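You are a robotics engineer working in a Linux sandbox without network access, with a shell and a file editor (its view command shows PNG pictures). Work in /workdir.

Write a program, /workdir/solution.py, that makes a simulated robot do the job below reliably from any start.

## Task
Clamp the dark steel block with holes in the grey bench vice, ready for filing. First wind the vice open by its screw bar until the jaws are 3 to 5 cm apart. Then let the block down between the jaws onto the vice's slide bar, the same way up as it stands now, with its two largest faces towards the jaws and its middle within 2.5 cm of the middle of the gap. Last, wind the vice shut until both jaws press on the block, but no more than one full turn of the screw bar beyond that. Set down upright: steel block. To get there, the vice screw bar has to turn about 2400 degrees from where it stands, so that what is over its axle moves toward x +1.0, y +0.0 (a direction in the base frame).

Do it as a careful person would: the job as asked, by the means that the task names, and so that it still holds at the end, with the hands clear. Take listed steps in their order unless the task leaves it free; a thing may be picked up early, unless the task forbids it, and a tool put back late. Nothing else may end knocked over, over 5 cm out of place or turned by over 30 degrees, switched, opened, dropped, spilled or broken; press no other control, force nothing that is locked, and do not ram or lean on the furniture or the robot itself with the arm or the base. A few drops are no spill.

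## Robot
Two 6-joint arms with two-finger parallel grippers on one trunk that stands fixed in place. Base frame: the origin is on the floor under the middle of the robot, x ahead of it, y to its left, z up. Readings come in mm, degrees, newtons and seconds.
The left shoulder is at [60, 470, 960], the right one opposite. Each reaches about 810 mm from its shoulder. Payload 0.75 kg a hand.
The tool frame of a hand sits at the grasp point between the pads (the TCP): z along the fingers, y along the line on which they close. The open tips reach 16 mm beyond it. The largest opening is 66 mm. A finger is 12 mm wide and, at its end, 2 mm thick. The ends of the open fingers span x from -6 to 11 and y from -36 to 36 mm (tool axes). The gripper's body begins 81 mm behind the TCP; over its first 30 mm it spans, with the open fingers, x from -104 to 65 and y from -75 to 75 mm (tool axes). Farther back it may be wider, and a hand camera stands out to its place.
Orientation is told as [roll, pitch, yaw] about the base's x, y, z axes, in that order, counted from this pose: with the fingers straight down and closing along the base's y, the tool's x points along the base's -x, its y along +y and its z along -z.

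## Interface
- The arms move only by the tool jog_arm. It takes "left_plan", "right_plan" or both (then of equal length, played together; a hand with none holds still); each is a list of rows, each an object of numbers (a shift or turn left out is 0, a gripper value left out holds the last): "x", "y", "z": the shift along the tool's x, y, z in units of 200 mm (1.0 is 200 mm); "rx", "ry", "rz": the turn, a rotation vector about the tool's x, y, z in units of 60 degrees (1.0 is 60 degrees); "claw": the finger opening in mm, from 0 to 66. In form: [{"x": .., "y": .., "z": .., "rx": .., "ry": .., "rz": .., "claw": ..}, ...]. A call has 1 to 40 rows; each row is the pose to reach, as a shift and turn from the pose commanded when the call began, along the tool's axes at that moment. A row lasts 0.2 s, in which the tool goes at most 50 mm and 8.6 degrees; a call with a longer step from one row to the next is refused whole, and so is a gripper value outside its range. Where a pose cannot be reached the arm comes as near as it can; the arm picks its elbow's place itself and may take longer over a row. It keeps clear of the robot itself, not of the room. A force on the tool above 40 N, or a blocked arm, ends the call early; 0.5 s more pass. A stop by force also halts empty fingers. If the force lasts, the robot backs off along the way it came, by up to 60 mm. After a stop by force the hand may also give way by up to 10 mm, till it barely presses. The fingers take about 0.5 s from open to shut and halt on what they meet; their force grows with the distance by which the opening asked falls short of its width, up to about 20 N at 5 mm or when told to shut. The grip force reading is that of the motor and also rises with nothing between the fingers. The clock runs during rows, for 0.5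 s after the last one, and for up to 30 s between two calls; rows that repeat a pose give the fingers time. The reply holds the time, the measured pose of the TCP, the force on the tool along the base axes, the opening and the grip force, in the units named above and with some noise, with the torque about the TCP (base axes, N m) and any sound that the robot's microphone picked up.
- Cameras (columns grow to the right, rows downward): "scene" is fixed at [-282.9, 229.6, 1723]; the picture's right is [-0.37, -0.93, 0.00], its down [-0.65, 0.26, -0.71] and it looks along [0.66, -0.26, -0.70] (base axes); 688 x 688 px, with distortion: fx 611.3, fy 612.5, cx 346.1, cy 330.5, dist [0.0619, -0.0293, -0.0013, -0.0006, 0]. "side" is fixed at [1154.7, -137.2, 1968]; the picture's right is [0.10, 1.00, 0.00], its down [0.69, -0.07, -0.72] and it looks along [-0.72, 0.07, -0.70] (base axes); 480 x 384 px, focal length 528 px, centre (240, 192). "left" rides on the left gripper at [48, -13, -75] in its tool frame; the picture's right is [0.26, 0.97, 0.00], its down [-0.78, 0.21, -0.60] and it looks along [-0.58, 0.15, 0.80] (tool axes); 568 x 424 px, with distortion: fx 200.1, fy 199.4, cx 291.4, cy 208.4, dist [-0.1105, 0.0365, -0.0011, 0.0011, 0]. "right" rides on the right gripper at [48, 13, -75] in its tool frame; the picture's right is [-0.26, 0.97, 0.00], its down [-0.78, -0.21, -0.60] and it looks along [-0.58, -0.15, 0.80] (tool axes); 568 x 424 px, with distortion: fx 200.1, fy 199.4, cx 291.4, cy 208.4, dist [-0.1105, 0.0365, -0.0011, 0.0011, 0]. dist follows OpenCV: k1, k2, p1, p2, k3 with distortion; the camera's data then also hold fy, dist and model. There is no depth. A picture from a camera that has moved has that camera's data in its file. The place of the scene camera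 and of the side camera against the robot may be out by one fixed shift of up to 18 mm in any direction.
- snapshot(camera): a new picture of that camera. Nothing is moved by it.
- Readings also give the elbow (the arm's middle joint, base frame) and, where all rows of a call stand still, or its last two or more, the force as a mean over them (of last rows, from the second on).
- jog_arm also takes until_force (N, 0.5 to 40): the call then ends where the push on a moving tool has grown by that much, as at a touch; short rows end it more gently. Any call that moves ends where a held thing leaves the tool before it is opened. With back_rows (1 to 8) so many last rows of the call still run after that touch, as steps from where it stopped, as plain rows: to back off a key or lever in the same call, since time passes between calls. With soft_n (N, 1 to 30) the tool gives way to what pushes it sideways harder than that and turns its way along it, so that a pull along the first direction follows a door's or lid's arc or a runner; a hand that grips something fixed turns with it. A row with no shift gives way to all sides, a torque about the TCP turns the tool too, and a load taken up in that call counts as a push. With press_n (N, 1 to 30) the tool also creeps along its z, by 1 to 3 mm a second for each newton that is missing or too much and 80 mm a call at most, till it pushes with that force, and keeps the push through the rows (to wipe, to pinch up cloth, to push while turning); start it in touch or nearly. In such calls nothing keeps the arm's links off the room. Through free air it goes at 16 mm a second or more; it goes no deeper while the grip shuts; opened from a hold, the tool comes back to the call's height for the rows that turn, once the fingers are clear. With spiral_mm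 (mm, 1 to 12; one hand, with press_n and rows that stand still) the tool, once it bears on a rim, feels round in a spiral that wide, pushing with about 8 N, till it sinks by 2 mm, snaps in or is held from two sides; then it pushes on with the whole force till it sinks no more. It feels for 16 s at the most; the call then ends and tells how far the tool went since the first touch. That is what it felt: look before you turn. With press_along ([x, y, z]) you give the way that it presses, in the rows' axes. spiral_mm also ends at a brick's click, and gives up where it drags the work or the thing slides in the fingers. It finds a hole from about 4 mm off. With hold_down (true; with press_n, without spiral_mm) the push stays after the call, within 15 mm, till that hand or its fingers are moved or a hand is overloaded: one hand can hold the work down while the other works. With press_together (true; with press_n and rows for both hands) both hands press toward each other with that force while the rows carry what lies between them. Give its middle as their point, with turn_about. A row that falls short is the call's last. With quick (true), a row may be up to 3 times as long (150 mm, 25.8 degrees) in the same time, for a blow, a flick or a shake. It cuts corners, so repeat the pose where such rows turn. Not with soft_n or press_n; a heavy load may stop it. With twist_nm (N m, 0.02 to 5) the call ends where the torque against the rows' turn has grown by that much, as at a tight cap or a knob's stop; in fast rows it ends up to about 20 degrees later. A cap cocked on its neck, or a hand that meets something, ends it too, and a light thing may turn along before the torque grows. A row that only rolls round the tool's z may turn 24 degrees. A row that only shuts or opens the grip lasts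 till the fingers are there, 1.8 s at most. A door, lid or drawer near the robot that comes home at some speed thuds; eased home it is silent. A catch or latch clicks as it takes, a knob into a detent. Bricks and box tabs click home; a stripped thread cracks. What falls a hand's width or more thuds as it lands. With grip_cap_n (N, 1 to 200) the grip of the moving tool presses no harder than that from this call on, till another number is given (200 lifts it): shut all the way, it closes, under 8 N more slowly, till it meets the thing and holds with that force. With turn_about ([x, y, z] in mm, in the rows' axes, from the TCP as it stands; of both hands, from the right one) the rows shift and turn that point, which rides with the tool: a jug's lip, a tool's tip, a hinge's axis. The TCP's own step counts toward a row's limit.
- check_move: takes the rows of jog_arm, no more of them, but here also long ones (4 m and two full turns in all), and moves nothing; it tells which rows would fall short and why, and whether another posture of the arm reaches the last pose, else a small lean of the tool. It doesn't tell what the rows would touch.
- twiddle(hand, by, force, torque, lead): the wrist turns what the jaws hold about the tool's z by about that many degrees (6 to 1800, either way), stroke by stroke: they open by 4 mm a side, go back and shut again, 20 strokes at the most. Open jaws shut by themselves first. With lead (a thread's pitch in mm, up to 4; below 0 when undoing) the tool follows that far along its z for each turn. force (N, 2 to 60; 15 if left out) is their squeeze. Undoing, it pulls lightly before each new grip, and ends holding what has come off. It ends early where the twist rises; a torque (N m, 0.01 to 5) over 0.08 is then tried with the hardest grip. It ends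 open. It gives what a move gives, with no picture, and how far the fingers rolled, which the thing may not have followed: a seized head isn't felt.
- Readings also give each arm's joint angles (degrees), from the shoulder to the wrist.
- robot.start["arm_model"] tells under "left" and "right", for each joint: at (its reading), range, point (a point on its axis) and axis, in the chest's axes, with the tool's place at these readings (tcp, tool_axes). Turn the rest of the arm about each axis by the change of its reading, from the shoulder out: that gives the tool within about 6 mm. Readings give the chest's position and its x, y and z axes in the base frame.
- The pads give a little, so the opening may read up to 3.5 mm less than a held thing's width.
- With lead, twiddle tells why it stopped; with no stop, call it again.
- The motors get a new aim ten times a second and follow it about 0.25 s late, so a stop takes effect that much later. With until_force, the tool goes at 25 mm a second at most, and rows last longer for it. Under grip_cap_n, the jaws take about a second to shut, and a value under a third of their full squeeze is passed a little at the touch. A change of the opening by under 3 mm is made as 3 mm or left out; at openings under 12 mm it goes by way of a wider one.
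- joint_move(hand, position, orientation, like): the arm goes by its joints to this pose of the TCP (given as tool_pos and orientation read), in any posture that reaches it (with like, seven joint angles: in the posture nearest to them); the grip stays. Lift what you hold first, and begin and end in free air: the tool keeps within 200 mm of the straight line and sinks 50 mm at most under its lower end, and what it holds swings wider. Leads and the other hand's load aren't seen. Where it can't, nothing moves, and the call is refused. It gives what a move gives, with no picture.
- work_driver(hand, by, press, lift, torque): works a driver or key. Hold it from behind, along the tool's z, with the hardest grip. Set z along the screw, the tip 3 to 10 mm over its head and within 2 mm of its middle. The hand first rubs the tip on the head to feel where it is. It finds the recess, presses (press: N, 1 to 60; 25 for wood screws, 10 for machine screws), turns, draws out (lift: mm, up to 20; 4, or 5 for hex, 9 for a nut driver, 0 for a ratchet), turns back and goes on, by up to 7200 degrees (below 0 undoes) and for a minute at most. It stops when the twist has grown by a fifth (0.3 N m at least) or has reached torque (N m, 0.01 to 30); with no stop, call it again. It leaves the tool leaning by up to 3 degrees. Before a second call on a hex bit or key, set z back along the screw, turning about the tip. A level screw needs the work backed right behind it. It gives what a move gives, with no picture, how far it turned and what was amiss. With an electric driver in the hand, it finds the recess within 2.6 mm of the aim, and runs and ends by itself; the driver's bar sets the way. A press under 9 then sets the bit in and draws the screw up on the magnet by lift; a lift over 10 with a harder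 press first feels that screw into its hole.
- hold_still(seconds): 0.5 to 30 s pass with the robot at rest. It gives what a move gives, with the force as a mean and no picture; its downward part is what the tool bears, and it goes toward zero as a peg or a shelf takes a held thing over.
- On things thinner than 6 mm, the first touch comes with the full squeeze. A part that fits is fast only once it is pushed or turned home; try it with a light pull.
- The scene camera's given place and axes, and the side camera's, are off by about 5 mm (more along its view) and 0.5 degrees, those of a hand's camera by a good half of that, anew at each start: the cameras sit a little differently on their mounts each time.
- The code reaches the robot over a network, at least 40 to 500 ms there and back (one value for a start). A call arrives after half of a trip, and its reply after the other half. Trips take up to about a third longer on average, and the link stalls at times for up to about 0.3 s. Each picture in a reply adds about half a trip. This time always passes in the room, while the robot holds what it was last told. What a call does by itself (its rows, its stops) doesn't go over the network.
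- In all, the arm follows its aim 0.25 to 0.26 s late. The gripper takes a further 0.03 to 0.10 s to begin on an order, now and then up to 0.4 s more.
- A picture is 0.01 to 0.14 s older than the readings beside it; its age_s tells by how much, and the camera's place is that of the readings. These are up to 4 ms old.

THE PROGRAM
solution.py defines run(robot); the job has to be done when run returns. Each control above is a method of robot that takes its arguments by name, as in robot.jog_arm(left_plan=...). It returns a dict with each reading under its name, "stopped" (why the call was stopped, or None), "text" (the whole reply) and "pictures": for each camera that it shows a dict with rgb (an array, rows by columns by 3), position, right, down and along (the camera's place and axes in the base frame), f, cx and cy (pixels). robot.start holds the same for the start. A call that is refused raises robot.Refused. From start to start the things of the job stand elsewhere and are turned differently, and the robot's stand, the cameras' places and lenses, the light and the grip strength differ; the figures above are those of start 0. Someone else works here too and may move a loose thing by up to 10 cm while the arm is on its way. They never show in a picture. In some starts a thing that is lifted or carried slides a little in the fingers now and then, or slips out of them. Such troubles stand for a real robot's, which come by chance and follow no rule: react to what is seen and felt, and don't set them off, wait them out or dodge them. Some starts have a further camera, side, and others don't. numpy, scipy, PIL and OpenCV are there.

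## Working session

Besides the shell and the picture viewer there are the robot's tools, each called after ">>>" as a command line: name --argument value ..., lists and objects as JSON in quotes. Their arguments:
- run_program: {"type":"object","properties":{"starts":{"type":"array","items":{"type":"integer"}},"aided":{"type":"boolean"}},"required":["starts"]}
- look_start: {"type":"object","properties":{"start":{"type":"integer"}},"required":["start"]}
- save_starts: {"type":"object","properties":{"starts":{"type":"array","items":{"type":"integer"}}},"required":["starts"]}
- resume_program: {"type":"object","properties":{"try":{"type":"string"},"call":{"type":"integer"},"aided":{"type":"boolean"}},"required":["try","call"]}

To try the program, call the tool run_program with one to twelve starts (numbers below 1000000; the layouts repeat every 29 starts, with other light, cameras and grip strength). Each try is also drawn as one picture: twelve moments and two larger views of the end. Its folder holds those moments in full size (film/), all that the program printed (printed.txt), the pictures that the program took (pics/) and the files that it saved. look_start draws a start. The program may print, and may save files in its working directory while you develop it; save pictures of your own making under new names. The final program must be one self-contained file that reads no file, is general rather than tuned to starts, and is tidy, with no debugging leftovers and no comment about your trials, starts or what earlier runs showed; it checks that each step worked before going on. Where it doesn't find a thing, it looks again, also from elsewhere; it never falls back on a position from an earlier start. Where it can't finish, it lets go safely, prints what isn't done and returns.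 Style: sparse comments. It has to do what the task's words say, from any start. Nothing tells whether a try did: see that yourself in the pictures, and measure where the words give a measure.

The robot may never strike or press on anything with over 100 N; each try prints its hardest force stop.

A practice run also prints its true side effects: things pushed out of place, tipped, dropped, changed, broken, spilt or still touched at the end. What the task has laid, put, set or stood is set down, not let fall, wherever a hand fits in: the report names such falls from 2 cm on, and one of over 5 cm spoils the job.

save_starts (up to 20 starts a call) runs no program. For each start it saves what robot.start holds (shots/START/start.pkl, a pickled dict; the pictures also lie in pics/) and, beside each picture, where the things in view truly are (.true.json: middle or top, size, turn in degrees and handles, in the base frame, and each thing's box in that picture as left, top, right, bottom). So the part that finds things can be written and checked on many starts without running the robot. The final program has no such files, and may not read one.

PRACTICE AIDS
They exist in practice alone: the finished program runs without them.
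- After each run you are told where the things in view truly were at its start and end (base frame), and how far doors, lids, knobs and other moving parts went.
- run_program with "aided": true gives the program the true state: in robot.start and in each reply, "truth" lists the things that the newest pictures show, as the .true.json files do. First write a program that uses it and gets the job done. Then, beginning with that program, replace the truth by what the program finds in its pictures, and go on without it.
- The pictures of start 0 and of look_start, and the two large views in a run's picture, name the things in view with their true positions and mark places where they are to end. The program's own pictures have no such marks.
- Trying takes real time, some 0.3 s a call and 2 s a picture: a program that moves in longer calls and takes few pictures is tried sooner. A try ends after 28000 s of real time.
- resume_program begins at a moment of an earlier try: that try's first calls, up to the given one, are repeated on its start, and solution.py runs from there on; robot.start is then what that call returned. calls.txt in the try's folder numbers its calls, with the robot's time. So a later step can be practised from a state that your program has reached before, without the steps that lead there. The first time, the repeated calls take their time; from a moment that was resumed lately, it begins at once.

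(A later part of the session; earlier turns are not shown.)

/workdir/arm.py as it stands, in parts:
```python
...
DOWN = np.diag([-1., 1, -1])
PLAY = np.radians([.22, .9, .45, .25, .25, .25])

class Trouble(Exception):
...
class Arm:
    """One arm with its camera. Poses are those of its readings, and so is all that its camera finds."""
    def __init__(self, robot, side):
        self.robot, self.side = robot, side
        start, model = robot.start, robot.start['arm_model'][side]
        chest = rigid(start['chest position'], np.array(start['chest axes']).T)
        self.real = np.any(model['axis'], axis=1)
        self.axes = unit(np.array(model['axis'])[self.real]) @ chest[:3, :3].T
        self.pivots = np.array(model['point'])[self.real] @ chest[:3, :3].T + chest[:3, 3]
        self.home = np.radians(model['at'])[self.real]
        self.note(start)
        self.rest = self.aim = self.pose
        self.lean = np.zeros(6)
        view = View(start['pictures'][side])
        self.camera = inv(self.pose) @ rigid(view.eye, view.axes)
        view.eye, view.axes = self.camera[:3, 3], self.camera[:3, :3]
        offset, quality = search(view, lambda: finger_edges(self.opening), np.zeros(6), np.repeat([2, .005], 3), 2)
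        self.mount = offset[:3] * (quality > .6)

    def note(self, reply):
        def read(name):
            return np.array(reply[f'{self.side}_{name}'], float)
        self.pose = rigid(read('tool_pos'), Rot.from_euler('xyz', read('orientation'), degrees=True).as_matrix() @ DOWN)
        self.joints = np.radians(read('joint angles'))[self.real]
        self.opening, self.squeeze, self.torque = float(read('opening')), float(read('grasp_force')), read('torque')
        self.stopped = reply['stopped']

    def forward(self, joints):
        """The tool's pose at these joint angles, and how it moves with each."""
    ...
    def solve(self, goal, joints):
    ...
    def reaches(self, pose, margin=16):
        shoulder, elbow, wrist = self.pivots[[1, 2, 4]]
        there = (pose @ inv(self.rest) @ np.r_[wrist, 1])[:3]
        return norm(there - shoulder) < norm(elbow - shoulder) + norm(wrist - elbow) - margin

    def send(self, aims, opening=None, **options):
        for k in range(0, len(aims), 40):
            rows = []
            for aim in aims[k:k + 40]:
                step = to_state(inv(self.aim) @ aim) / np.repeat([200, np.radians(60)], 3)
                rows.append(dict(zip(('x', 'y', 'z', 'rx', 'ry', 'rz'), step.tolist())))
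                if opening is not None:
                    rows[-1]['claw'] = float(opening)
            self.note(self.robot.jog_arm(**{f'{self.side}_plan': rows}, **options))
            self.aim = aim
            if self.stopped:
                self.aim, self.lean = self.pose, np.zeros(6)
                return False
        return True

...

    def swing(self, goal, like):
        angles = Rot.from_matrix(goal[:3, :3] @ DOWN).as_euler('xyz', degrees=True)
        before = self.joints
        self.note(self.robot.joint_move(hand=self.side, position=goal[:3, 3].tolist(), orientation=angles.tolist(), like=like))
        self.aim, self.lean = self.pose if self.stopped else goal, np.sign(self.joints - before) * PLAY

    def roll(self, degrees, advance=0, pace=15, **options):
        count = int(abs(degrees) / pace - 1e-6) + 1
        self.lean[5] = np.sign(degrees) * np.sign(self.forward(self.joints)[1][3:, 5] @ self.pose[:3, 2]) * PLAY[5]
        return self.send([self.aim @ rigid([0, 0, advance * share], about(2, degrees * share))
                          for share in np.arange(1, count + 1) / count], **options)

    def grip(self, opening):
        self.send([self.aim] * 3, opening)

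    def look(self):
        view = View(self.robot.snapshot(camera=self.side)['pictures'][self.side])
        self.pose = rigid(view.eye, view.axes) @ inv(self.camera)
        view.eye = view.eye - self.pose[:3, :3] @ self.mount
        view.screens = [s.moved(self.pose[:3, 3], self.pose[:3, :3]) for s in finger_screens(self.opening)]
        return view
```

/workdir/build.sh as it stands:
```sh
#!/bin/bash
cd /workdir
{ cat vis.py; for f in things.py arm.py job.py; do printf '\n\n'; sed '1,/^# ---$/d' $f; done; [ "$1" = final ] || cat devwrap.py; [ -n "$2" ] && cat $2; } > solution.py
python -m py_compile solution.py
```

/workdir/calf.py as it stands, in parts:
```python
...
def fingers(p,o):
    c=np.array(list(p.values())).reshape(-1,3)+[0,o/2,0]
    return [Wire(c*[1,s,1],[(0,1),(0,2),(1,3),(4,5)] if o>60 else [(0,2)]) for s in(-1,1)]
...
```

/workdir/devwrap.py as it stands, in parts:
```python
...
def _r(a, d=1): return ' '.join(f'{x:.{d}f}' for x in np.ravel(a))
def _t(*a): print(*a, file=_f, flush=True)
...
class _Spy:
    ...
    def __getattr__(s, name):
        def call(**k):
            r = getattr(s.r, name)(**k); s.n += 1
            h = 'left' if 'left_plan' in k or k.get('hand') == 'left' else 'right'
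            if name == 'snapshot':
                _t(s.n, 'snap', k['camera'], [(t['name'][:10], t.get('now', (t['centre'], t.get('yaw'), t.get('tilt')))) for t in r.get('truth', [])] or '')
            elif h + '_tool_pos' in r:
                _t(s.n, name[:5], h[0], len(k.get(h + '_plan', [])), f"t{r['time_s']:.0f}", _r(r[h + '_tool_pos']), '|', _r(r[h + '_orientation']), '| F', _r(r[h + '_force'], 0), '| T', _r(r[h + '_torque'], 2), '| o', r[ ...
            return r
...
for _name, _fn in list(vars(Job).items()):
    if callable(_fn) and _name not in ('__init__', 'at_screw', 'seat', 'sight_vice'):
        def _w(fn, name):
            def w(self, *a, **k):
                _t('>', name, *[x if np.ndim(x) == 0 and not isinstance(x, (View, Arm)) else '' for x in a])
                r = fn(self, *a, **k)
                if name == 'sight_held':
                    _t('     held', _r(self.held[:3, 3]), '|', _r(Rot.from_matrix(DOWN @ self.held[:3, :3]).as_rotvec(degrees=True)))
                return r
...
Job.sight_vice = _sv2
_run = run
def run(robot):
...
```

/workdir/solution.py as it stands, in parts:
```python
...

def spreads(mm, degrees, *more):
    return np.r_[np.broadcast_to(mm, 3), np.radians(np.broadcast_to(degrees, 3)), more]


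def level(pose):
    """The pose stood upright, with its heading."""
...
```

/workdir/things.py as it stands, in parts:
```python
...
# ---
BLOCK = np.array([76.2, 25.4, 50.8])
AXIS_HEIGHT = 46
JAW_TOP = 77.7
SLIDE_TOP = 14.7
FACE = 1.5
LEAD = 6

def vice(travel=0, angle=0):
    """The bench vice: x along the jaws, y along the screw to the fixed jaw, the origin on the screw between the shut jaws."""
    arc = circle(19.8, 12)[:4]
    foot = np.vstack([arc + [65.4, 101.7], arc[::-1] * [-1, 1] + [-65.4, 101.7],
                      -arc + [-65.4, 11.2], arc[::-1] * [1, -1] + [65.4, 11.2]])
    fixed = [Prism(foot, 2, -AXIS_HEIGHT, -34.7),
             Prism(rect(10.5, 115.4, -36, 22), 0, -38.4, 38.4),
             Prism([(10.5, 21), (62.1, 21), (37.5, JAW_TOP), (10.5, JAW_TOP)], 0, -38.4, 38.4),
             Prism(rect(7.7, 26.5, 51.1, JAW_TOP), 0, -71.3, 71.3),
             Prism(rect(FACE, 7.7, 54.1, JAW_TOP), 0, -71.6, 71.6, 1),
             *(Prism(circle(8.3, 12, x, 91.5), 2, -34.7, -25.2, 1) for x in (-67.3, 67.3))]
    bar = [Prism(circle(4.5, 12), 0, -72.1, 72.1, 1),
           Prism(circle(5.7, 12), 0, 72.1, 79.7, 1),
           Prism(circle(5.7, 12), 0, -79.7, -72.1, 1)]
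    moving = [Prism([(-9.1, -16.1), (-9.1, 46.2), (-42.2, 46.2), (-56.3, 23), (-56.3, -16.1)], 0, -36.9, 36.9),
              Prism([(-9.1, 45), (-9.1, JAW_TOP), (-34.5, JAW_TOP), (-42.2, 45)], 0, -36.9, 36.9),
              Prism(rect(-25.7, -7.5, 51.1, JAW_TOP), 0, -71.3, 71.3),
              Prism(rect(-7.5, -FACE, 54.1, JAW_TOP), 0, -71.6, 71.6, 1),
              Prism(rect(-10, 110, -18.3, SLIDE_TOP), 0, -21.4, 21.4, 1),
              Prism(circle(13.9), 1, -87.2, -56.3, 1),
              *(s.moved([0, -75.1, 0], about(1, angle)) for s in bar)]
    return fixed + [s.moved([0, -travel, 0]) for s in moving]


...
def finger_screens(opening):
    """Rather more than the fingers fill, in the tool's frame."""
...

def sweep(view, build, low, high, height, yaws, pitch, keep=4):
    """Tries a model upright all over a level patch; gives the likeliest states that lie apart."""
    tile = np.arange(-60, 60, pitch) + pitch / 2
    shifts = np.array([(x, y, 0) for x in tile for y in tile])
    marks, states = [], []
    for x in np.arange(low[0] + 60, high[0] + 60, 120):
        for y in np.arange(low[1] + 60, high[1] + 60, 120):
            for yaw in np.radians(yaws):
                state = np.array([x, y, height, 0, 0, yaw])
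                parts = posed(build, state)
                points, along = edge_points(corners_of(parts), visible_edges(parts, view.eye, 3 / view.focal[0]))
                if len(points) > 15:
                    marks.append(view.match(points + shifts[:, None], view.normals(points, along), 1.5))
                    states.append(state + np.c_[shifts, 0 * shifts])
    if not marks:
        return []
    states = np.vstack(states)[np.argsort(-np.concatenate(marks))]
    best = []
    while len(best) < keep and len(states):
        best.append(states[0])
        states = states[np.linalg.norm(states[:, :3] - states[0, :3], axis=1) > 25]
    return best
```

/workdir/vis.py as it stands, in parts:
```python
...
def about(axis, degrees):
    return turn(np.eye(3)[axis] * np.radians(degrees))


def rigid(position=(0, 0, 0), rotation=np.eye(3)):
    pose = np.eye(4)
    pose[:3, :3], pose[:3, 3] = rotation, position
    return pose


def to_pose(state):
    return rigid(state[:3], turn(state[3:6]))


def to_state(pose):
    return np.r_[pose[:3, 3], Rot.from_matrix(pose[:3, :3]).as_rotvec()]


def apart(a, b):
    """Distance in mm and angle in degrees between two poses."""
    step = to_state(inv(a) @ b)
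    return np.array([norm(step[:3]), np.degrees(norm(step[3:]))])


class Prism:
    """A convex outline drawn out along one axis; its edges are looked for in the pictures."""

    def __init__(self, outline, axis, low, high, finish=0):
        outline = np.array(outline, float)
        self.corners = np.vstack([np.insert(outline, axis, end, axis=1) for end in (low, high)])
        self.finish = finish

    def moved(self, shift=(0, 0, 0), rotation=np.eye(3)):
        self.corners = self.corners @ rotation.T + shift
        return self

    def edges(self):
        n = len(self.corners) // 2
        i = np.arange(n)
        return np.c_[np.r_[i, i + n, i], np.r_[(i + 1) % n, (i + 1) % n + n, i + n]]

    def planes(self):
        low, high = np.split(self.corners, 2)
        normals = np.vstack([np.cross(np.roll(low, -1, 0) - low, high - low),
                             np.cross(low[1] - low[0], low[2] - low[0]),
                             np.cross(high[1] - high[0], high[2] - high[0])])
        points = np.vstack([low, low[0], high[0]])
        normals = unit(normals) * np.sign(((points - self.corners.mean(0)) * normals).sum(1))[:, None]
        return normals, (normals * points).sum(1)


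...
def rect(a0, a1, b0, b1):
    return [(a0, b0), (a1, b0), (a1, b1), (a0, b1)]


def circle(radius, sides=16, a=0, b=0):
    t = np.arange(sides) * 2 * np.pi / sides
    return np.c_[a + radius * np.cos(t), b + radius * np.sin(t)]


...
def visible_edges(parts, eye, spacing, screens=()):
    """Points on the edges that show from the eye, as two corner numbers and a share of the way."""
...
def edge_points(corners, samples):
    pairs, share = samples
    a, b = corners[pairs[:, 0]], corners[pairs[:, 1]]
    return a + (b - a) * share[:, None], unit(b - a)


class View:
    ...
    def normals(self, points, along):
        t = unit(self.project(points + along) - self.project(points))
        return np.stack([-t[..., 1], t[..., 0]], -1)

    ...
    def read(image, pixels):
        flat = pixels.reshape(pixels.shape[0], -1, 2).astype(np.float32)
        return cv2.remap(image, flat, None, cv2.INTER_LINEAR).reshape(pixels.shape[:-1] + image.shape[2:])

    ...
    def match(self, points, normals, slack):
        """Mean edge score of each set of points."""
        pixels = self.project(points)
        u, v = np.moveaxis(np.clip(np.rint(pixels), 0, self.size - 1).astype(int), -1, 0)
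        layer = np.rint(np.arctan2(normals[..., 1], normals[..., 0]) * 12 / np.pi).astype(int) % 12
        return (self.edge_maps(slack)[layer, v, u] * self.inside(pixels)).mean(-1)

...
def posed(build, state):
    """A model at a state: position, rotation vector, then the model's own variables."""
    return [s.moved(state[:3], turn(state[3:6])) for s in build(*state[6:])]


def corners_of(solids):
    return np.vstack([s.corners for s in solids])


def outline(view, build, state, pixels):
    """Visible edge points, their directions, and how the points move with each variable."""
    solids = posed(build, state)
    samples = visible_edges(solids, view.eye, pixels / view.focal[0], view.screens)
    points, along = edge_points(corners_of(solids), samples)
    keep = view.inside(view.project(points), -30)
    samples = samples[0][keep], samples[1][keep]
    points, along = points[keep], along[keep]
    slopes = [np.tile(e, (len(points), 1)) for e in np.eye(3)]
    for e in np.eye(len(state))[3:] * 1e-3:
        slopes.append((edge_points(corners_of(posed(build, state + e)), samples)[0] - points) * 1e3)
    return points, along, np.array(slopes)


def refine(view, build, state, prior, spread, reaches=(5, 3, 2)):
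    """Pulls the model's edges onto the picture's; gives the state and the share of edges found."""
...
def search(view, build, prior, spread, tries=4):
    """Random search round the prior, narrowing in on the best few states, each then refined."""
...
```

View /workdir/v/a.png

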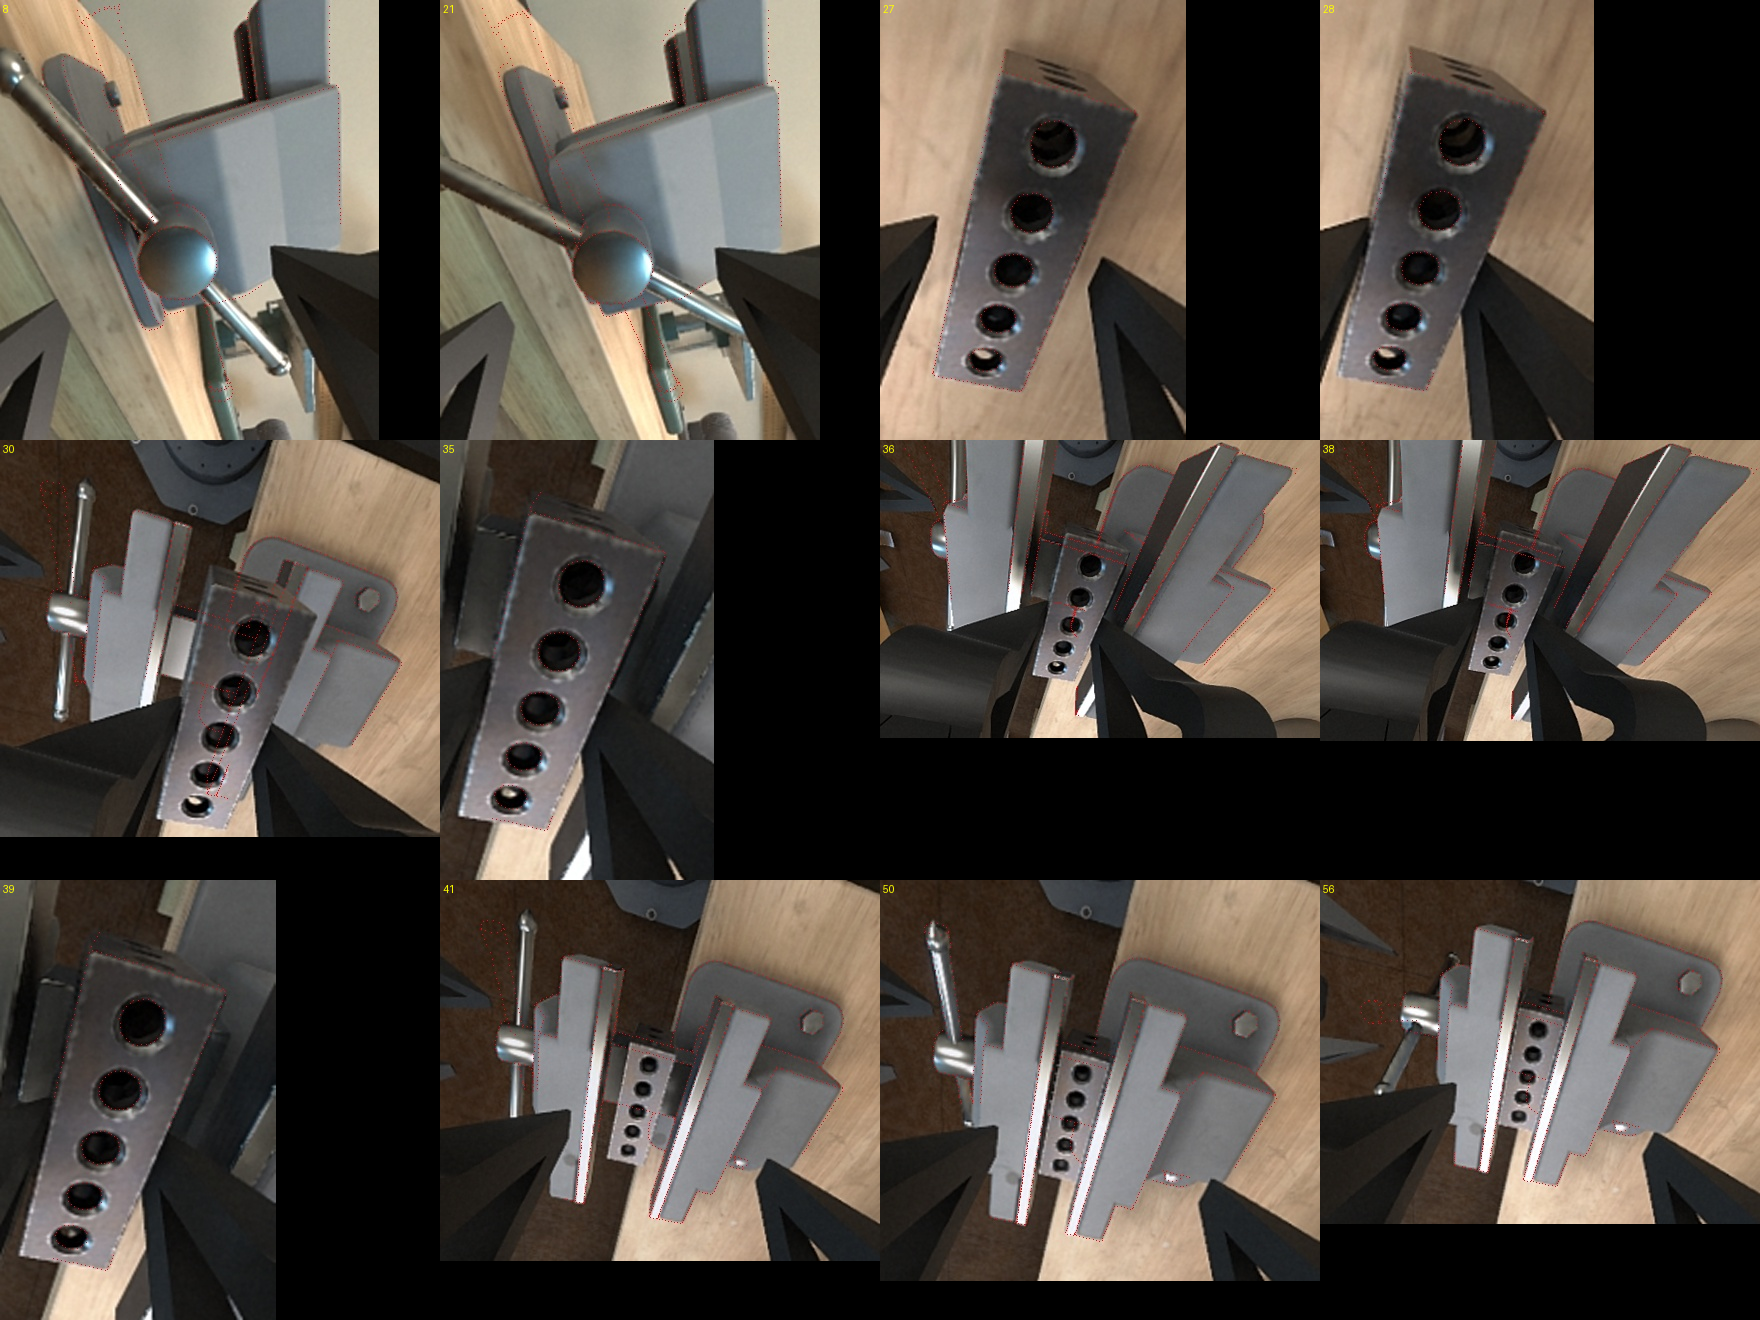

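```bash
cd /workdir; python - <<'E'
s=open('things.py').read()
old=s[s.index("    bar = [Prism"):s.index("    moving = [")]
s=s.replace(old,'')
s=s.replace("""              Prism(circle(13.9), 1, -87.2, -56.3, 1),
              *(s.moved([0, -75.1, 0], about(1, angle)) for s in bar)]
    return fixed + [s.moved([0, -travel, 0]) for s in moving]
""","""              Prism(circle(13.9), 1, -87.2, -56.3, 1)]
    return fixed + [s.moved([0, -travel, 0]) for s in moving] + screw_bar(travel, angle)


def screw_bar(travel, angle):
    bar = [Prism(circle(4.5, 12), 0, -72.1, 72.1, 1),
           Prism(circle(5.7, 12), 0, 72.1, 79.7, 1),
           Prism(circle(5.7, 12), 0, -79.7, -72.1, 1)]
    return [s.moved([0, -75.1 - travel, 0], about(1, angle)) for s in bar]
""")
s=s.replace("SLIDE_TOP = 14.7\nFACE = 1.5\n","SLIDE_TOP = 15.3\nSHUT_GAP = 2.4\n").replace("rect(FACE, 7.7","rect(1.5, 7.7").replace("-7.5, -FACE","-7.5, -1.5")
s+='''

def locate(view, build, height, yaws, pitch):
    """The best place for a model anywhere on the bench within the arms' reach, and its quality."""
    spread = spreads([2 * pitch, 2 * pitch, 3 * pitch], [2, 2, 5])
    found = [search(view, build, state, spread, 3) for state in sweep(view, build, height, yaws, pitch)]
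    return max(found, key=lambda f: f[1], default=(None, 0))


def bar_angle(view, state):
    """The angle, within a quarter turn of the state's, at which the screw bar shows best."""
    screens = view.screens + posed(vice, state)[:-3]

    def score(angle):
        parts = posed(screw_bar, np.r_[state[:7], angle])
        points, along = edge_points(corners_of(parts), visible_edges(parts, view.eye, 5 / view.focal[0], screens))
        return view.match(points, view.normals(points, along), 1.5) * len(points) ** .5 if len(points) else 0
    return max(state[7] + np.arange(-90, 90, 2.5), key=score)
'''
s=s.replace("def sweep(view, build, low, high, height, yaws, pitch, keep=4):","def sweep(view, build, height, yaws, pitch, keep=2):")
s=s.replace('"""Tries a model upright all over a level patch; gives','"""Tries a model upright all over the work area; gives')
s=s.replace("np.arange(low[0] + 60, high[0] + 60, 120)","range(WORK_AREA[0] + 60, WORK_AREA[1], 120)").replace("np.arange(low[1] + 60, high[1] + 60, 120)","range(WORK_AREA[2] + 60, WORK_AREA[3], 120)")
s=s.replace("BLOCK = np.array","WORK_AREA = 200, 680, -80, 640\nWORKTOP = 880\nBLOCK = np.array")
open('things.py','w').write(s)
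s=open('vis.py').read()
s=s.replace('''def outline(view''','''def spreads(mm, degrees, *more):
    return np.r_[np.broadcast_to(mm, 3), np.radians(np.broadcast_to(degrees, 3)), more]


def outline(view''')
open('vis.py','w').write(s)

s=open('arm.py').read()
s=s.replace("PLAY = np.radians([.22, .9, .45, .25, .25, .25])","PLAY = np.radians([.18, .7, .35, .22, .22, .22])")
s=s.replace("np.repeat([2, .005], 3)","spreads(2, .3)")
old=s[s.index("    def send("):s.index("    def swing(")]
new='''    def drawn_in(self, pose):
        """The pose, brought towards the robot as far as is needed to reach it."""
        for back in range(0, 200, 5):
            if self.reaches(rigid([-back, 0, 0]) @ pose):
                break
        return rigid([-back, 0, 0]) @ pose

    def send(self, aims, opening=None, may_stop=False, **options):
        for k in range(0, len(aims), 40):
            rows = []
            for aim in aims[k:k + 40]:
                step = to_state(inv(self.aim) @ aim) / np.repeat([200, np.radians(60)], 3)
                rows.append(dict(zip(('x', 'y', 'z', 'rx', 'ry', 'rz'), step.tolist())))
                if opening is not None:
                    rows[-1]['claw'] = float(opening)
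            self.note(self.robot.jog_arm(**{f'{self.side}_plan': rows}, **options))
            self.aim = aim
            if self.stopped:
                self.aim, self.lean = self.pose, np.zeros(6)
                if may_stop:
                    return
                raise Trouble(self.stopped)

    def move(self, *goals, pace=25, opening=None, start=None, may_stop=False):
        """Goes straight through the goals; each joint's aim leads it by the play that friction gives it."""
        pose = self.pose if start is None else start
        joints = self.solve(pose, self.joints)
        aim, aims = self.solve(self.aim, joints), [] if opening is None else [self.aim]
        for goal in goals:
            count = int((apart(pose, goal) / [pace, 5]).max()) + 1
            for share in np.arange(1, count + 1) / count:
                step = self.solve(pose @ to_pose(to_state(inv(pose) @ goal) * share), joints) - joints
                lean = np.clip(self.lean + 8 * step, -PLAY, PLAY)
                change = step + lean - self.lean
                parts = int((apart(self.forward(aim)[0], self.forward(aim + change)[0]) / [45, 8]).max()) + 1
                aims += [self.forward(aim + change * (k + 1) / parts)[0] for k in range(parts)]
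                joints, aim, self.lean = joints + step, aim + change, lean
            pose = goal
        self.send(aims + aims[-1:], opening, may_stop)

    def settle(self, goal, within):
        """Corrects till the tool is within so many mm of the goal along each of its axes."""
        for _ in range(4):
            miss = abs(to_state(inv(goal) @ self.pose))
            if (miss < spreads(within, 1.2)).all():
                return
            self.move(goal, pace=10)
        if apart(self.pose, goal)[0] > 12:
            raise Trouble(f'the {self.side} hand does not get to its place')

'''
s=s.replace(old,new)
s=s.replace("        return self.send([self.aim @ rigid([0, 0, advance * share], about(2, degrees * share))\n                          for share","        self.send([self.aim @ rigid([0, 0, advance * share], about(2, degrees * share))\n                   for share")
s=s.replace("self.send([self.aim] * 3, opening)","self.send([self.aim] * 2, opening, may_stop=True)")
open('arm.py','w').write(s)
E
cat > job.py <<'E'
from arm import *
# ---
OPEN_TRAVEL = 46.4
CLAMP_TRAVEL = BLOCK[1] - SHUT_GAP
HUB_GRIP, HUB_CLEAR = -79, -120
FACING = np.array([[0., 1, 0], [0, 0, 1], [1, 0, 0]])
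ELBOW_UP = [35, 31, 0, 120, 121, 74, 25]
LOOKOUTS = (370, 330, 1140), (330, 160, 1140), (400, 480, 1140)
FINGER_DEPTH = 9
PINCH = np.array([0, 0, BLOCK[2] / 2 - FINGER_DEPTH])


def level(pose):
    """The pose stood upright, heading away from the robot."""
    return rigid(pose[:3, 3], about(2, np.degrees(np.arctan(pose[1, 0] / pose[0, 0]))))


def raised(pose, height):
    return rigid([0, 0, height]) @ pose


class Job:
    def __init__(self, robot):
        self.robot = robot
        self.left, self.right = Arm(robot, 'left'), Arm(robot, 'right')
        self.vice = {}
        self.travel = self.angle = 0.
        self.block = self.held = None

    # Looking

    def views(self):
        for place in (None, *LOOKOUTS):
            if place:
                self.left.move(rigid(place, DOWN), opening=66)
                yield self.left.look()
            for camera in ('scene', 'side'):
                if camera in self.robot.start['pictures']:
                    yield View(self.robot.snapshot(camera=camera)['pictures'][camera])

    def find(self, name, build, height, yaws, pitch, least):
        for view in self.views():
            state, quality = locate(view, build, height, yaws, pitch)
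            if quality > least:
                return level(to_pose(state))
        raise Trouble(f'the {name} was not found')

    def find_vice(self):
        pose = self.find('vice', lambda: vice(self.travel, self.angle), WORKTOP + AXIS_HEIGHT, range(-24, 25, 8), 6, .48)
        self.vice = {self.left: pose, self.right: pose}

    def sight_vice(self, arm, mm, degrees, view=None, slack=.01):
        """Updates the vice's pose as this arm knows it; gives the picture and the model's state."""
        for widen in (1, 1.5, 2.5):
            view = view or arm.look()
            prior = np.r_[to_state(self.vice[arm]), self.travel, self.angle]
            state, quality = search(view, vice, prior, spreads(mm * widen, degrees * widen, slack, 5), 3)
            if quality > .4:
                self.vice[arm] = to_pose(state)
                return view, state
            view = None
        raise Trouble('the vice is not where it was expected')

    def sight_bar(self, mm, degrees):
        view, state = self.sight_vice(self.right, mm, degrees)
        state[7] = bar_angle(view, state)
        state, quality = refine(view, vice, state, state, spreads(mm, degrees, .01, 5))
        if quality < .45:
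            raise Trouble('the screw bar is not in sight')
        self.vice[self.right] = to_pose(state)
        self.turned(state[7] - self.angle)

    def sight_gap(self):
        """Looks down on the vice with the left hand and checks the counted travel of the jaw."""
        arm = self.left
        arm.move(arm.drawn_in(level(self.vice[arm]) @ rigid([-40, 10 - self.travel / 2, 170], about(1, -10) @ DOWN)), opening=66)
        view, state = self.sight_vice(arm, 16, 3, slack=3)
        if abs(state[6] - self.travel) > 1.2:
            self.travel = state[6]
        return view

    def sight_block(self, mm, degrees):
        view = self.left.look()
        view.screens += posed(vice, np.r_[to_state(self.vice[self.left]), self.travel, self.angle])
        state, quality = search(view, block, to_state(self.block), spreads(mm, degrees), 6)
        if quality < .62:
            raise Trouble('the block is not where it was expected')
        self.block = to_pose(state)

    def holding(self):
        return self.held is not None and abs(self.left.opening - BLOCK[1]) < 4

    def sight_held(self):
        """Finds the block in the fingers. It hangs plumb between them, so only its pinched spot and pitch count."""
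        arm = self.left
        view = arm.look()
        state, quality = search(view, block, to_state(arm.pose @ self.held), spreads([4, 2, 4], [3, 5, 2]), 4)
        if quality < .5 or not self.holding():
            raise Trouble('the block is not in the hand')
        held = inv(arm.pose) @ to_pose(state)
        pitch = np.degrees(np.arctan2(held[2, 0], -held[0, 0]))
        self.held = rigid((held @ rigid(PINCH))[:3, 3], DOWN @ about(1, pitch)) @ rigid(-PINCH)
        view.screens.append(posed(block, state)[0])
        return view

    def sight_seated(self):
        """Where the block's middle is from its seat, and how many degrees it is turned."""
        view = self.sight_gap()
        view.screens += posed(vice, np.r_[to_state(self.vice[self.left]), self.travel, self.angle])
        state, quality = search(view, block, to_state(self.seat()), spreads([8, 5, 3], [5, 3, 4]), 6)
        if quality < .5:
            raise Trouble('the block is not seen between the jaws')
        return (inv(self.seat()) @ to_pose(state))[:3, 3], apart(self.seat(), to_pose(state))[1]

    # The screw

    def turned(self, degrees):
        self.angle += degrees
        self.travel += degrees * LEAD / 360

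    def at_screw(self, y, roll, z=0):
        """A pose of the right hand on the screw's axis; with no roll its camera is on top."""
        return self.vice[self.right] @ rigid([0, y - self.travel, z], about(1, roll) @ FACING) @ rigid([-2, 0, 0])

    def roll_now(self):
        return np.degrees(to_state(inv(self.at_screw(0, 0)) @ self.right.pose)[5])

    def first_roll(self, way):
        """The roll at which the fingers close across the bar with most of a half turn before them."""
        return way * ((way * (self.angle - 90) + 110) % 180 - 110)

    def face_screw(self):
        arm = self.right
        if apart(arm.pose, self.at_screw(-200, 0))[0] > 150:
            arm.swing(self.at_screw(-270, 0, 70), ELBOW_UP)
            self.sight_vice(arm, 20, 3.5)
        arm.move(self.at_screw(-160, 0, 15), opening=66)
        self.sight_bar(7, 1.5)

    def get_ready(self, way):
        arm, roll = self.right, self.first_roll(way)
        if abs(roll - self.roll_now()) > 10:
            arm.roll(roll - self.roll_now(), pace=22)
        if apart(arm.pose, self.at_screw(HUB_CLEAR, roll))[0] > 12:
            arm.move(self.at_screw(HUB_CLEAR, roll))
        self.sight_bar(3, 1)

    def stroke(self, degrees, **options):
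        """Takes the bar by its middle, turns it by at most half a turn and lets go; tells if the bar resisted."""
        arm, way, before = self.right, np.sign(degrees), self.angle
        roll = self.roll_now() + (self.angle - self.roll_now()) % 180 - 90
        if way * roll > 75 or abs(roll - self.roll_now()) > 20:
            self.get_ready(way)
            roll = self.roll_now() + (self.angle - self.roll_now()) % 180 - 90
        arm.move(self.at_screw(HUB_CLEAR + 15, roll), self.at_screw(HUB_GRIP, roll))
        arm.settle(self.at_screw(HUB_GRIP, roll), [3.5, 5, 3.5])
        arm.grip(0)
        if not 25 < arm.opening < 34:
            raise Trouble('the hand missed the screw bar')
        by, roll = way * min(abs(degrees), 92 - way * roll), self.roll_now()
        arm.roll(by, -by * LEAD / 360, may_stop=True, **options)
        resisted, rolled = bool(arm.stopped), self.roll_now() - roll
        self.turned(rolled)
        arm.move(self.at_screw(HUB_CLEAR, self.roll_now()), opening=66)
        self.get_ready(way)
        return resisted or abs(rolled) - abs(self.angle - before) > 30

    def wind_to(self, travel, **options):
        way, stuck = np.sign(travel - self.travel), 0
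        self.get_ready(way)
        while way * (travel - self.travel) > .15:
            before = self.travel
            self.stroke((travel - self.travel) * 360 / LEAD, **options)
            stuck = stuck + 1 if way * (self.travel - before) < .08 else 0
            if stuck == 2:
                raise Trouble('the screw bar does not turn')

    # The block

    def seat(self):
        return self.vice[self.left] @ rigid([0, -self.travel / 2, SLIDE_TOP + BLOCK[2] / 2])

    def plan_grasp(self):
        """The grasp with the least slant at which the arm can lift the block and get it down between the jaws."""
        for slant in range(0, 40, 2):
            rotation = about(1, -slant) @ DOWN
            grasp = rigid(PINCH - rotation @ [5, 0, 14], rotation)
            places = self.seat() @ rigid([-55, 0, 80]), raised(self.seat(), 15), raised(self.block, 60)
            if all(self.left.reaches(place @ grasp) for place in places):
                return grasp
        raise Trouble('the block or the vice is out of reach')

    def pick(self):
        arm = self.left
        height = self.vice[arm][2, 3] - AXIS_HEIGHT + BLOCK[2] / 2
        self.block = self.find('block', block, height, range(-90, 90, 10), 4, .62)
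        arm.move(arm.drawn_in(raised(self.block @ self.plan_grasp(), 145)), opening=66)
        self.sight_block(18, 4)
        grasp = self.plan_grasp()
        for height, mm in ((55, 5), (20, 3)):
            arm.move(raised(self.block @ grasp, height), opening=42)
            self.sight_block(mm, 1.5)
        arm.settle(raised(self.block @ grasp, 20), [3, 2, 4])
        arm.move(self.block @ grasp, pace=8)
        self.sight_block(2, 1)
        arm.settle(self.block @ grasp, [2, 1.2, 1.5])
        arm.grip(0)
        self.held = inv(arm.pose) @ self.block
        if not self.holding():
            raise Trouble('the hand missed the block')
        arm.move(raised(arm.pose, 25), pace=8)
        self.sight_held()

    def over_seat(self, height, x=0):
        return self.left.drawn_in(self.seat() @ rigid([x, 0, height]) @ inv(self.held))

    def let_down(self):
        arm = self.left
        high = self.over_seat(92)
        arm.move(arm.drawn_in(raised(arm.pose, high[2, 3] - arm.pose[2, 3])), high)
        self.sight_vice(arm, 8, 2, self.sight_held())
        for height in (74, 35, 15):
            arm.move(self.over_seat(height), pace=10)
            arm.settle(self.over_seat(height), [4, 2.5, 5])
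            self.sight_vice(arm, 3, 1, self.sight_held())
        for _ in range(3):
            arm.settle(self.over_seat(15), [2.5, 1, 4])
            down = self.over_seat(-2)
            arm.move(down, pace=3, may_stop=True)
            self.sight_vice(arm, 2, 1, self.sight_held())
            _, aside, above = (inv(self.seat()) @ arm.pose @ self.held)[:3, 3]
            if above < 2 or above < 9 and abs(aside) < 1.2:
                break
            arm.move(self.over_seat(15), pace=5, start=down)
        else:
            raise Trouble('the block does not go down between the jaws')
        clear, high = self.over_seat(25), self.over_seat(80)
        arm.move(clear, high, pace=5, opening=BLOCK[1] + 4, start=down)
        self.held = None

    def put_back(self):
        arm = self.left
        home = self.block @ inv(self.held)
        if apart(arm.pose, home)[0] > 60:
            height = self.over_seat(92)[2, 3]
            arm.move(*(arm.drawn_in(raised(pose, height - pose[2, 3])) for pose in (arm.pose, home)), pace=15)
        arm.move(raised(home, 20))
        arm.settle(raised(home, 20), 3)
        arm.move(raised(home, -3), pace=4, may_stop=True)

    # The steps

    def stand_clear(self):
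        left, right = self.left, self.right
        if self.holding():
            self.put_back()
        self.held = None
        if self.vice:
            height = self.vice[left][2, 3] + 170 - left.pose[2, 3]
            if height > 15:
                left.move(raised(left.pose, 25), left.drawn_in(raised(left.pose, max(height, 25))), pace=12,
                          opening=min(max(left.opening + 4, BLOCK[1] + 4), 66), may_stop=True)
            if apart(right.pose, self.at_screw(HUB_GRIP, 0))[0] < 90:
                right.move(self.at_screw(-190, self.roll_now()), opening=66, may_stop=True)

    def open_vice(self):
        self.find_vice()
        self.sight_gap()
        self.face_screw()
        self.wind_to(OPEN_TRAVEL)
        self.sight_gap()
        if abs(self.travel - OPEN_TRAVEL) > .7:
            raise Trouble(f'the jaws are {self.travel + SHUT_GAP:.0f} mm apart')

    def load_vice(self):
        self.pick()
        self.let_down()
        offset, turned = self.sight_seated()
        if abs(offset[0]) > 20 or turned > 30:
            raise Trouble('the block does not stand on the slide bar')

    def clamp(self):
        self.face_screw()
        self.wind_to(CLAMP_TRAVEL + .6, twist_nm=1.)
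        while not self.stroke(-90, pace=5, twist_nm=.9):
            if self.travel < CLAMP_TRAVEL - 2:
                raise Trouble('the jaws do not meet the block')
        offset, turned = self.sight_seated()
        if abs(self.travel - CLAMP_TRAVEL) > 1.5 or abs(offset[0]) > 23 or abs(offset[2]) > 5 or turned > 8:
            raise Trouble('the block is not square between the jaws')


def attempt(job, step, times):
    for _ in range(times):
        try:
            step()
            return True
        except (Trouble, job.robot.Refused) as trouble:
            print(f'Trouble: {trouble}')
            try:
                job.stand_clear()
            except (Trouble, job.robot.Refused) as trouble:
                print(f'Trouble in letting go: {trouble}')
    return False


def run(robot):
    job = Job(robot)
    steps = [('wind the vice open', job.open_vice, 3),
             ('set the block between the jaws', job.load_vice, 6),
             ('wind the vice shut on the block', job.clamp, 3),
             ('take the hands clear', job.stand_clear, 2)]
    for k, (_, step, times) in enumerate(steps):
        if not attempt(job, step, times):
            print('Not done:', '; '.join(name for name, _, _ in steps[k:]))
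            return
    print('The block is clamped in the vice.')
E
python - <<'E'
s=open('/workdir/devwrap.py').read()
s=s.replace("('__init__', 'at_screw', 'seat', 'sight_vice')","('__init__', 'at_screw', 'seat', 'sight_vice', 'roll_now', 'first_roll', 'turned', 'holding', 'over_seat', 'views')")
s=s.replace("*[x if np.ndim(x) == 0 and not isinstance(x, (View, Arm)) else '' for x in a]","*[round(x, 1) for x in a if isinstance(x, (int, float))]")
s=s.replace("""                return r
            return w""","""                if name == 'sight_bar': _t(f'     bar {self.angle:.1f} travel {self.travel:.2f}')
                if name == 'sight_seated': _t('     seated', _r(r[0]), _r(r[1])); print('seated', _r(r[0]), '|', _r(r[1]), f'travel {self.travel:.2f}')
                if name == 'plan_grasp': _t('     slant', _r(np.degrees(np.arcsin(r[0, 2]))))
                return r
            return w""")
s=s.replace("_run = run","_print = print\ndef print(*a, **k):\n    _print(*a, **k)\n    if not k: _t('!!', *a)\n_run = run")
s=s.replace("r['stopped'] or ''","(r['stopped'] or '')[:110]")
open('/workdir/devwrap.py','w').write(s)
E
./build.sh; cat > t4.py <<'E'
import json,glob,time,sys
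from job import *
from PIL import Image
run='runs/006_start0'
fs=sorted(glob.glob(run+'/pics/*_right.png'))
print(len(fs),fs[:3]); print(open(fs[3][:-4]+'.json').read()[:600])
E
python t4.py
```

```text
32 ['runs/006_start0/pics/000_right.png', 'runs/006_start0/pics/003_right.png', 'runs/006_start0/pics/005_right.png']
{"position": [322.3, -103.5, 941.4], "right": [0.2261, -0.0577, 0.9724], "down": [0.7269, -0.6545, -0.2078], "along": [0.6484, 0.7538, -0.1061], "f": 200.1, "cx": 291.4, "cy": 208.4, "fy": 199.4, "dist": [-0.1105, 0.0365, -0.0011, 0.0011, 0], "model": "radial", "age_s": 0.091}
```

```bash
cd /workdir; cat > t4.py <<'E'
import json,glob,time,sys,re
from job import *
from PIL import Image
run='runs/006_start0'
L=open(run+'/trace.txt').read().splitlines()
for i,l in enumerate(L):
    if 'snap right' not in l: continue
    n=int(l.split()[0]); true=float(re.search(r"screw', ([-0-9.]+)",l).group(1))
    f=f'{run}/pics/{n+1:03d}_right'
    try: p=json.load(open(f+'.json'))
    except: continue
    p['rgb']=np.array(Image.open(f+'.png').convert('RGB'))
    x=[float(a) for a in L[i+1].split(' at ')[1].split(' d ')[0].replace('|','').split()]
    x=np.array(x); x[3:6]=np.radians(x[3:6])
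    v=View(p); cam=rigid([48,13,-75.],np.array([[-.26,.97,0],[-.78,-.21,-.6],[-.58,-.15,.8]]).T)
    T=rigid(v.eye,v.axes)@inv(cam); v.eye=v.eye-T[:3,:3]@[1,-1.9,-2.8]
    v.screens=[s.moved(T[:3,3],T[:3,:3]) for s in finger_screens(66)]
    t=time.time(); x[7]=bar_angle(v,x); t=time.time()-t
    y,q=refine(v,vice,x,x,spreads(3,1,.01,5))
    print(n,true,round(x[7]-true,1),round(y[7]-true,1),round(q,2),round(t,2),end=' | ')
E
python t4.py
```

```text
2 -0.0 -2.6 -0.1 0.61 0.71 | 4 -0.0 -2.3 0.1 0.62 0.79 | 73 1398.8 1.9 0.4 0.53 0.84 | 113 2298.7 3.4 2.3 0.45 0.85 | 122 2475.8 -3.4 -5.4 0.41 0.84 | 289 1372.7 -115.0 -112.9 0.59 0.84 | 
```

```bash
cd /workdir; python - <<'E'
s=open('t4.py').read()
s=s.replace("for i,l in enumerate(L):","F=sorted(glob.glob(run+'/pics/*_right.png'))[1:]\nfor i,l in enumerate(L):").replace("f=f'{run}/pics/{n+1:03d}_right'","f=F.pop(0)[:-4]")
open('t4.py','w').write(s)
E
python t4.py
```

```text
2 -0.0 -2.6 -0.1 0.61 0.73 | 4 -0.0 -2.3 0.1 0.62 0.78 | 7 -0.0 0.0 0.0 0.65 0.67 | 14 155.0 -1.3 -0.3 0.58 0.78 | 25 331.6 0.7 -0.3 0.58 0.73 | 33 511.4 0.0 -0.3 0.58 0.8 | 41 686.9 -0.2 -0.3 0.58 0.7 | 49 859.6 -0.8 -0.2 0.61 0.79 | 57 1039.7 -1.4 -0.1 0.59 0.79 | 65 1218.4 0.8 -0.1 0.58 1.18 | 73 1398.8 -0.6 -0.3 0.58 0.86 | 81 1579.6 -1.2 -0.0 0.58 0.93 | 89 1758.7 0.5 -0.1 0.57 0.85 | 97 1937.8 -1.0 -0.2 0.58 0.82 | 105 2119.8 -0.5 -0.4 0.56 0.87 | 113 2298.7 -1.6 -0.1 0.57 0.81 | 122 2475.8 -0.9 0.1 0.58 0.83 | 130 2658.6 -1.0 -0.3 0.59 0.93 | 190 2689.3 1.1 1.4 0.55 0.82 | 199 2672.0 0.4 0.3 0.63 0.83 | 207 2520.1 0.3 0.4 0.63 0.83 | 215 2343.5 0.1 0.1 0.62 0.83 | 223 2161.3 0.4 0.4 0.63 0.83 | 231 1980.1 0.3 0.3 0.64 0.84 | 239 1801.0 0.3 0.3 0.62 0.84 | 248 1619.6 0.4 0.4 0.65 0.85 | 258 1465.6 0.1 0.0 0.62 0.83 | 268 1439.0 0.4 0.4 0.62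 0.84 | 278 1383.1 0.1 0.3 0.64 0.84 | 289 1372.7 0.0 0.2 0.66 0.82 | 300 1367.4 1.0 -0.2 0.65 0.68 | 
```

>>> run_program --starts '[16,7,2]' --aided true

```text
start 16: the program ran to its end; ended at 508 s after 224 calls; force stops 0; side effects: none; picture: runs/007_start16/film.png
truly, at the start (base frame, mm): vice screw bar middle [450.0, -27.0, 926.0], turned to -0.0 degrees (shut 0.0, open 200.0); steel setup block middle [487.0, 331.0, 905.0], turned 0.0 degrees; vice jaw middle [450.0, 48.0, 950.0], slid to -0.0 (shut 0.0, open 80.0)
truly, at the end (base frame, mm): vice screw bar middle [450.0, -50.0, 926.0], turned to 1372.6 degrees (shut 0.0, open 200.0); steel setup block middle [452.0, 34.0, 967.0], turned 0.0 degrees; vice jaw middle [450.0, 25.0, 950.0], slid to 22.9 (shut 0.0, open 80.0)
truly, parts that move: vice screw bar turns from 0 (shut) to 200 (open) degrees: -0 at the start, -0 to 2782.2 on the way, 1372.6 at the end; vice jaw slides from 0 (shut) to 80 (open) mm: -0 at the start, -0 to 46.4 on the way, 22.9 at the end; drill chuck turns from 0 (shut) to 360 (open) degrees: 0 at the start, 0 to 0 on the way, 0 at the end; left machine bench drawer slides from 0 (shut) to 425 (open) mm: 0 at the start, 0 to 0 on the way, 0 at the end
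solution.py:883: UserWarning: Gimbal lock detected. Setting third angle to zero since it is not possible to uniquely determine all angles.
  r = fn(self, *a, **k)
seated 3.0 -0.1 -0.6 | 1.3 travel 46.37
seated 2.1 -0.6 -0.6 | 1.3 travel 22.89
The block is clamped in the vice.
real 470 cpu 132

start 7: the program ran to its end; ended at 694 s after 308 calls; force stops 0; side effects: none; picture: runs/007_start7/film.png
truly, at the start (base frame, mm): vice screw bar middle [400.0, 23.0, 926.0], turned to -0.0 degrees (shut 0.0, open 200.0); steel setup block middle [463.0, 254.0, 905.0], turned 0.0 degrees; vice jaw middle [400.0, 98.0, 950.0], slid to -0.0 (shut 0.0, open 80.0)
truly, at the end (base frame, mm): vice screw bar middle [400.0, 0.0, 926.0], turned to 1376.0 degrees (shut 0.0, open 200.0); steel setup block middle [403.0, 84.0, 967.0], turned 0.0 degrees; vice jaw middle [400.0, 75.0, 950.0], slid to 22.9 (shut 0.0, open 80.0)
truly, parts that move: vice screw bar turns from 0 (shut) to 200 (open) degrees: -0 at the start, -0 to 2797.5 on the way, 1376 at the end; vice jaw slides from 0 (shut) to 80 (open) mm: -0 at the start, -0 to 46.6 on the way, 22.9 at the end; drill chuck turns from 0 (shut) to 360 (open) degrees: 0 at the start, 0 to 0 on the way, 0 at the end; left machine bench drawer slides from 0 (shut) to 425 (open) mm: 0 at the start, 0 to 0 on the way, 0 at the end
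solution.py:883: UserWarning: Gimbal lock detected. Setting third angle to zero since it is not possible to uniquely determine all angles.
  r = fn(self, *a, **k)
Trouble: the jaws are 43 mm apart
Trouble: the jaws are 46 mm apart
seated 3.1 -1.4 -0.3 | 2.4 travel 46.39
seated 2.6 1.6 1.0 | 2.6 travel 22.69
The block is clamped in the vice.
real 655 cpu 209

start 2: the program ran to its end; ended at 394 s after 147 calls; force stops 0; side effects: block on the floor; block was dropped, not set down; picture: runs/007_start2/film.png
truly, at the start (base frame, mm): vice screw bar middle [400.0, -27.0, 926.0], turned to -0.0 degrees (shut 0.0, open 200.0); steel setup block middle [437.0, 361.0, 905.0], turned 0.0 degrees; vice jaw middle [400.0, 48.0, 950.0], slid to -0.0 (shut 0.0, open 80.0)
truly, at the end (base frame, mm): vice screw bar middle [400.0, -74.0, 926.0], turned to 2782.5 degrees (shut 0.0, open 200.0); steel setup block middle [1325.0, -384.0, 13.0], turned -51.0 degrees; vice jaw middle [400.0, 1.0, 950.0], slid to 46.4 (shut 0.0, open 80.0); scrap tin middle [580.0, 498.0, 910.0], turned -90.0 degrees; wood scrap middle [563.0, 507.0, 893.0], turned -120.0 degrees; wood scrap middle [597.0, 508.0, 893.0], turned 120.0 degrees
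truly, parts that move: vice screw bar turns from 0 (shut) to 200 (open) degrees: -0 at the start, -0 to 2782.5 on the way, 2782.5 at the end; vice jaw slides from 0 (shut) to 80 (open) mm: -0 at the start, -0 to 46.4 on the way, 46.4 at the end; drill chuck turns from 0 (shut) to 360 (open) degrees: 0 at the start, 0 to 0 on the way, 0 at the end; left machine bench drawer slides from 0 (shut) to 425 (open) mm: 0 at the start, 0 to 0 on the way, 0 at the end
solution.py:883: UserWarning: Gimbal lock detected. Setting third angle to zero since it is not possible to uniquely determine all angles.
  r = fn(self, *a, **k)
Trouble: stopped in row 4 (left hand): the held thing left the tool; the commanded pose is now the measured one
Trouble: the block or the vice is out of reach
Trouble: the block or the vice is out of reach
Trouble: the block is not where it was expected
Trouble: the block or the vice is out of reach
Trouble: the block or the vice is out of reach
Not done: set the block between the jaws; wind the vice shut on the block; take the hands clear
real 429 cpu 168
```

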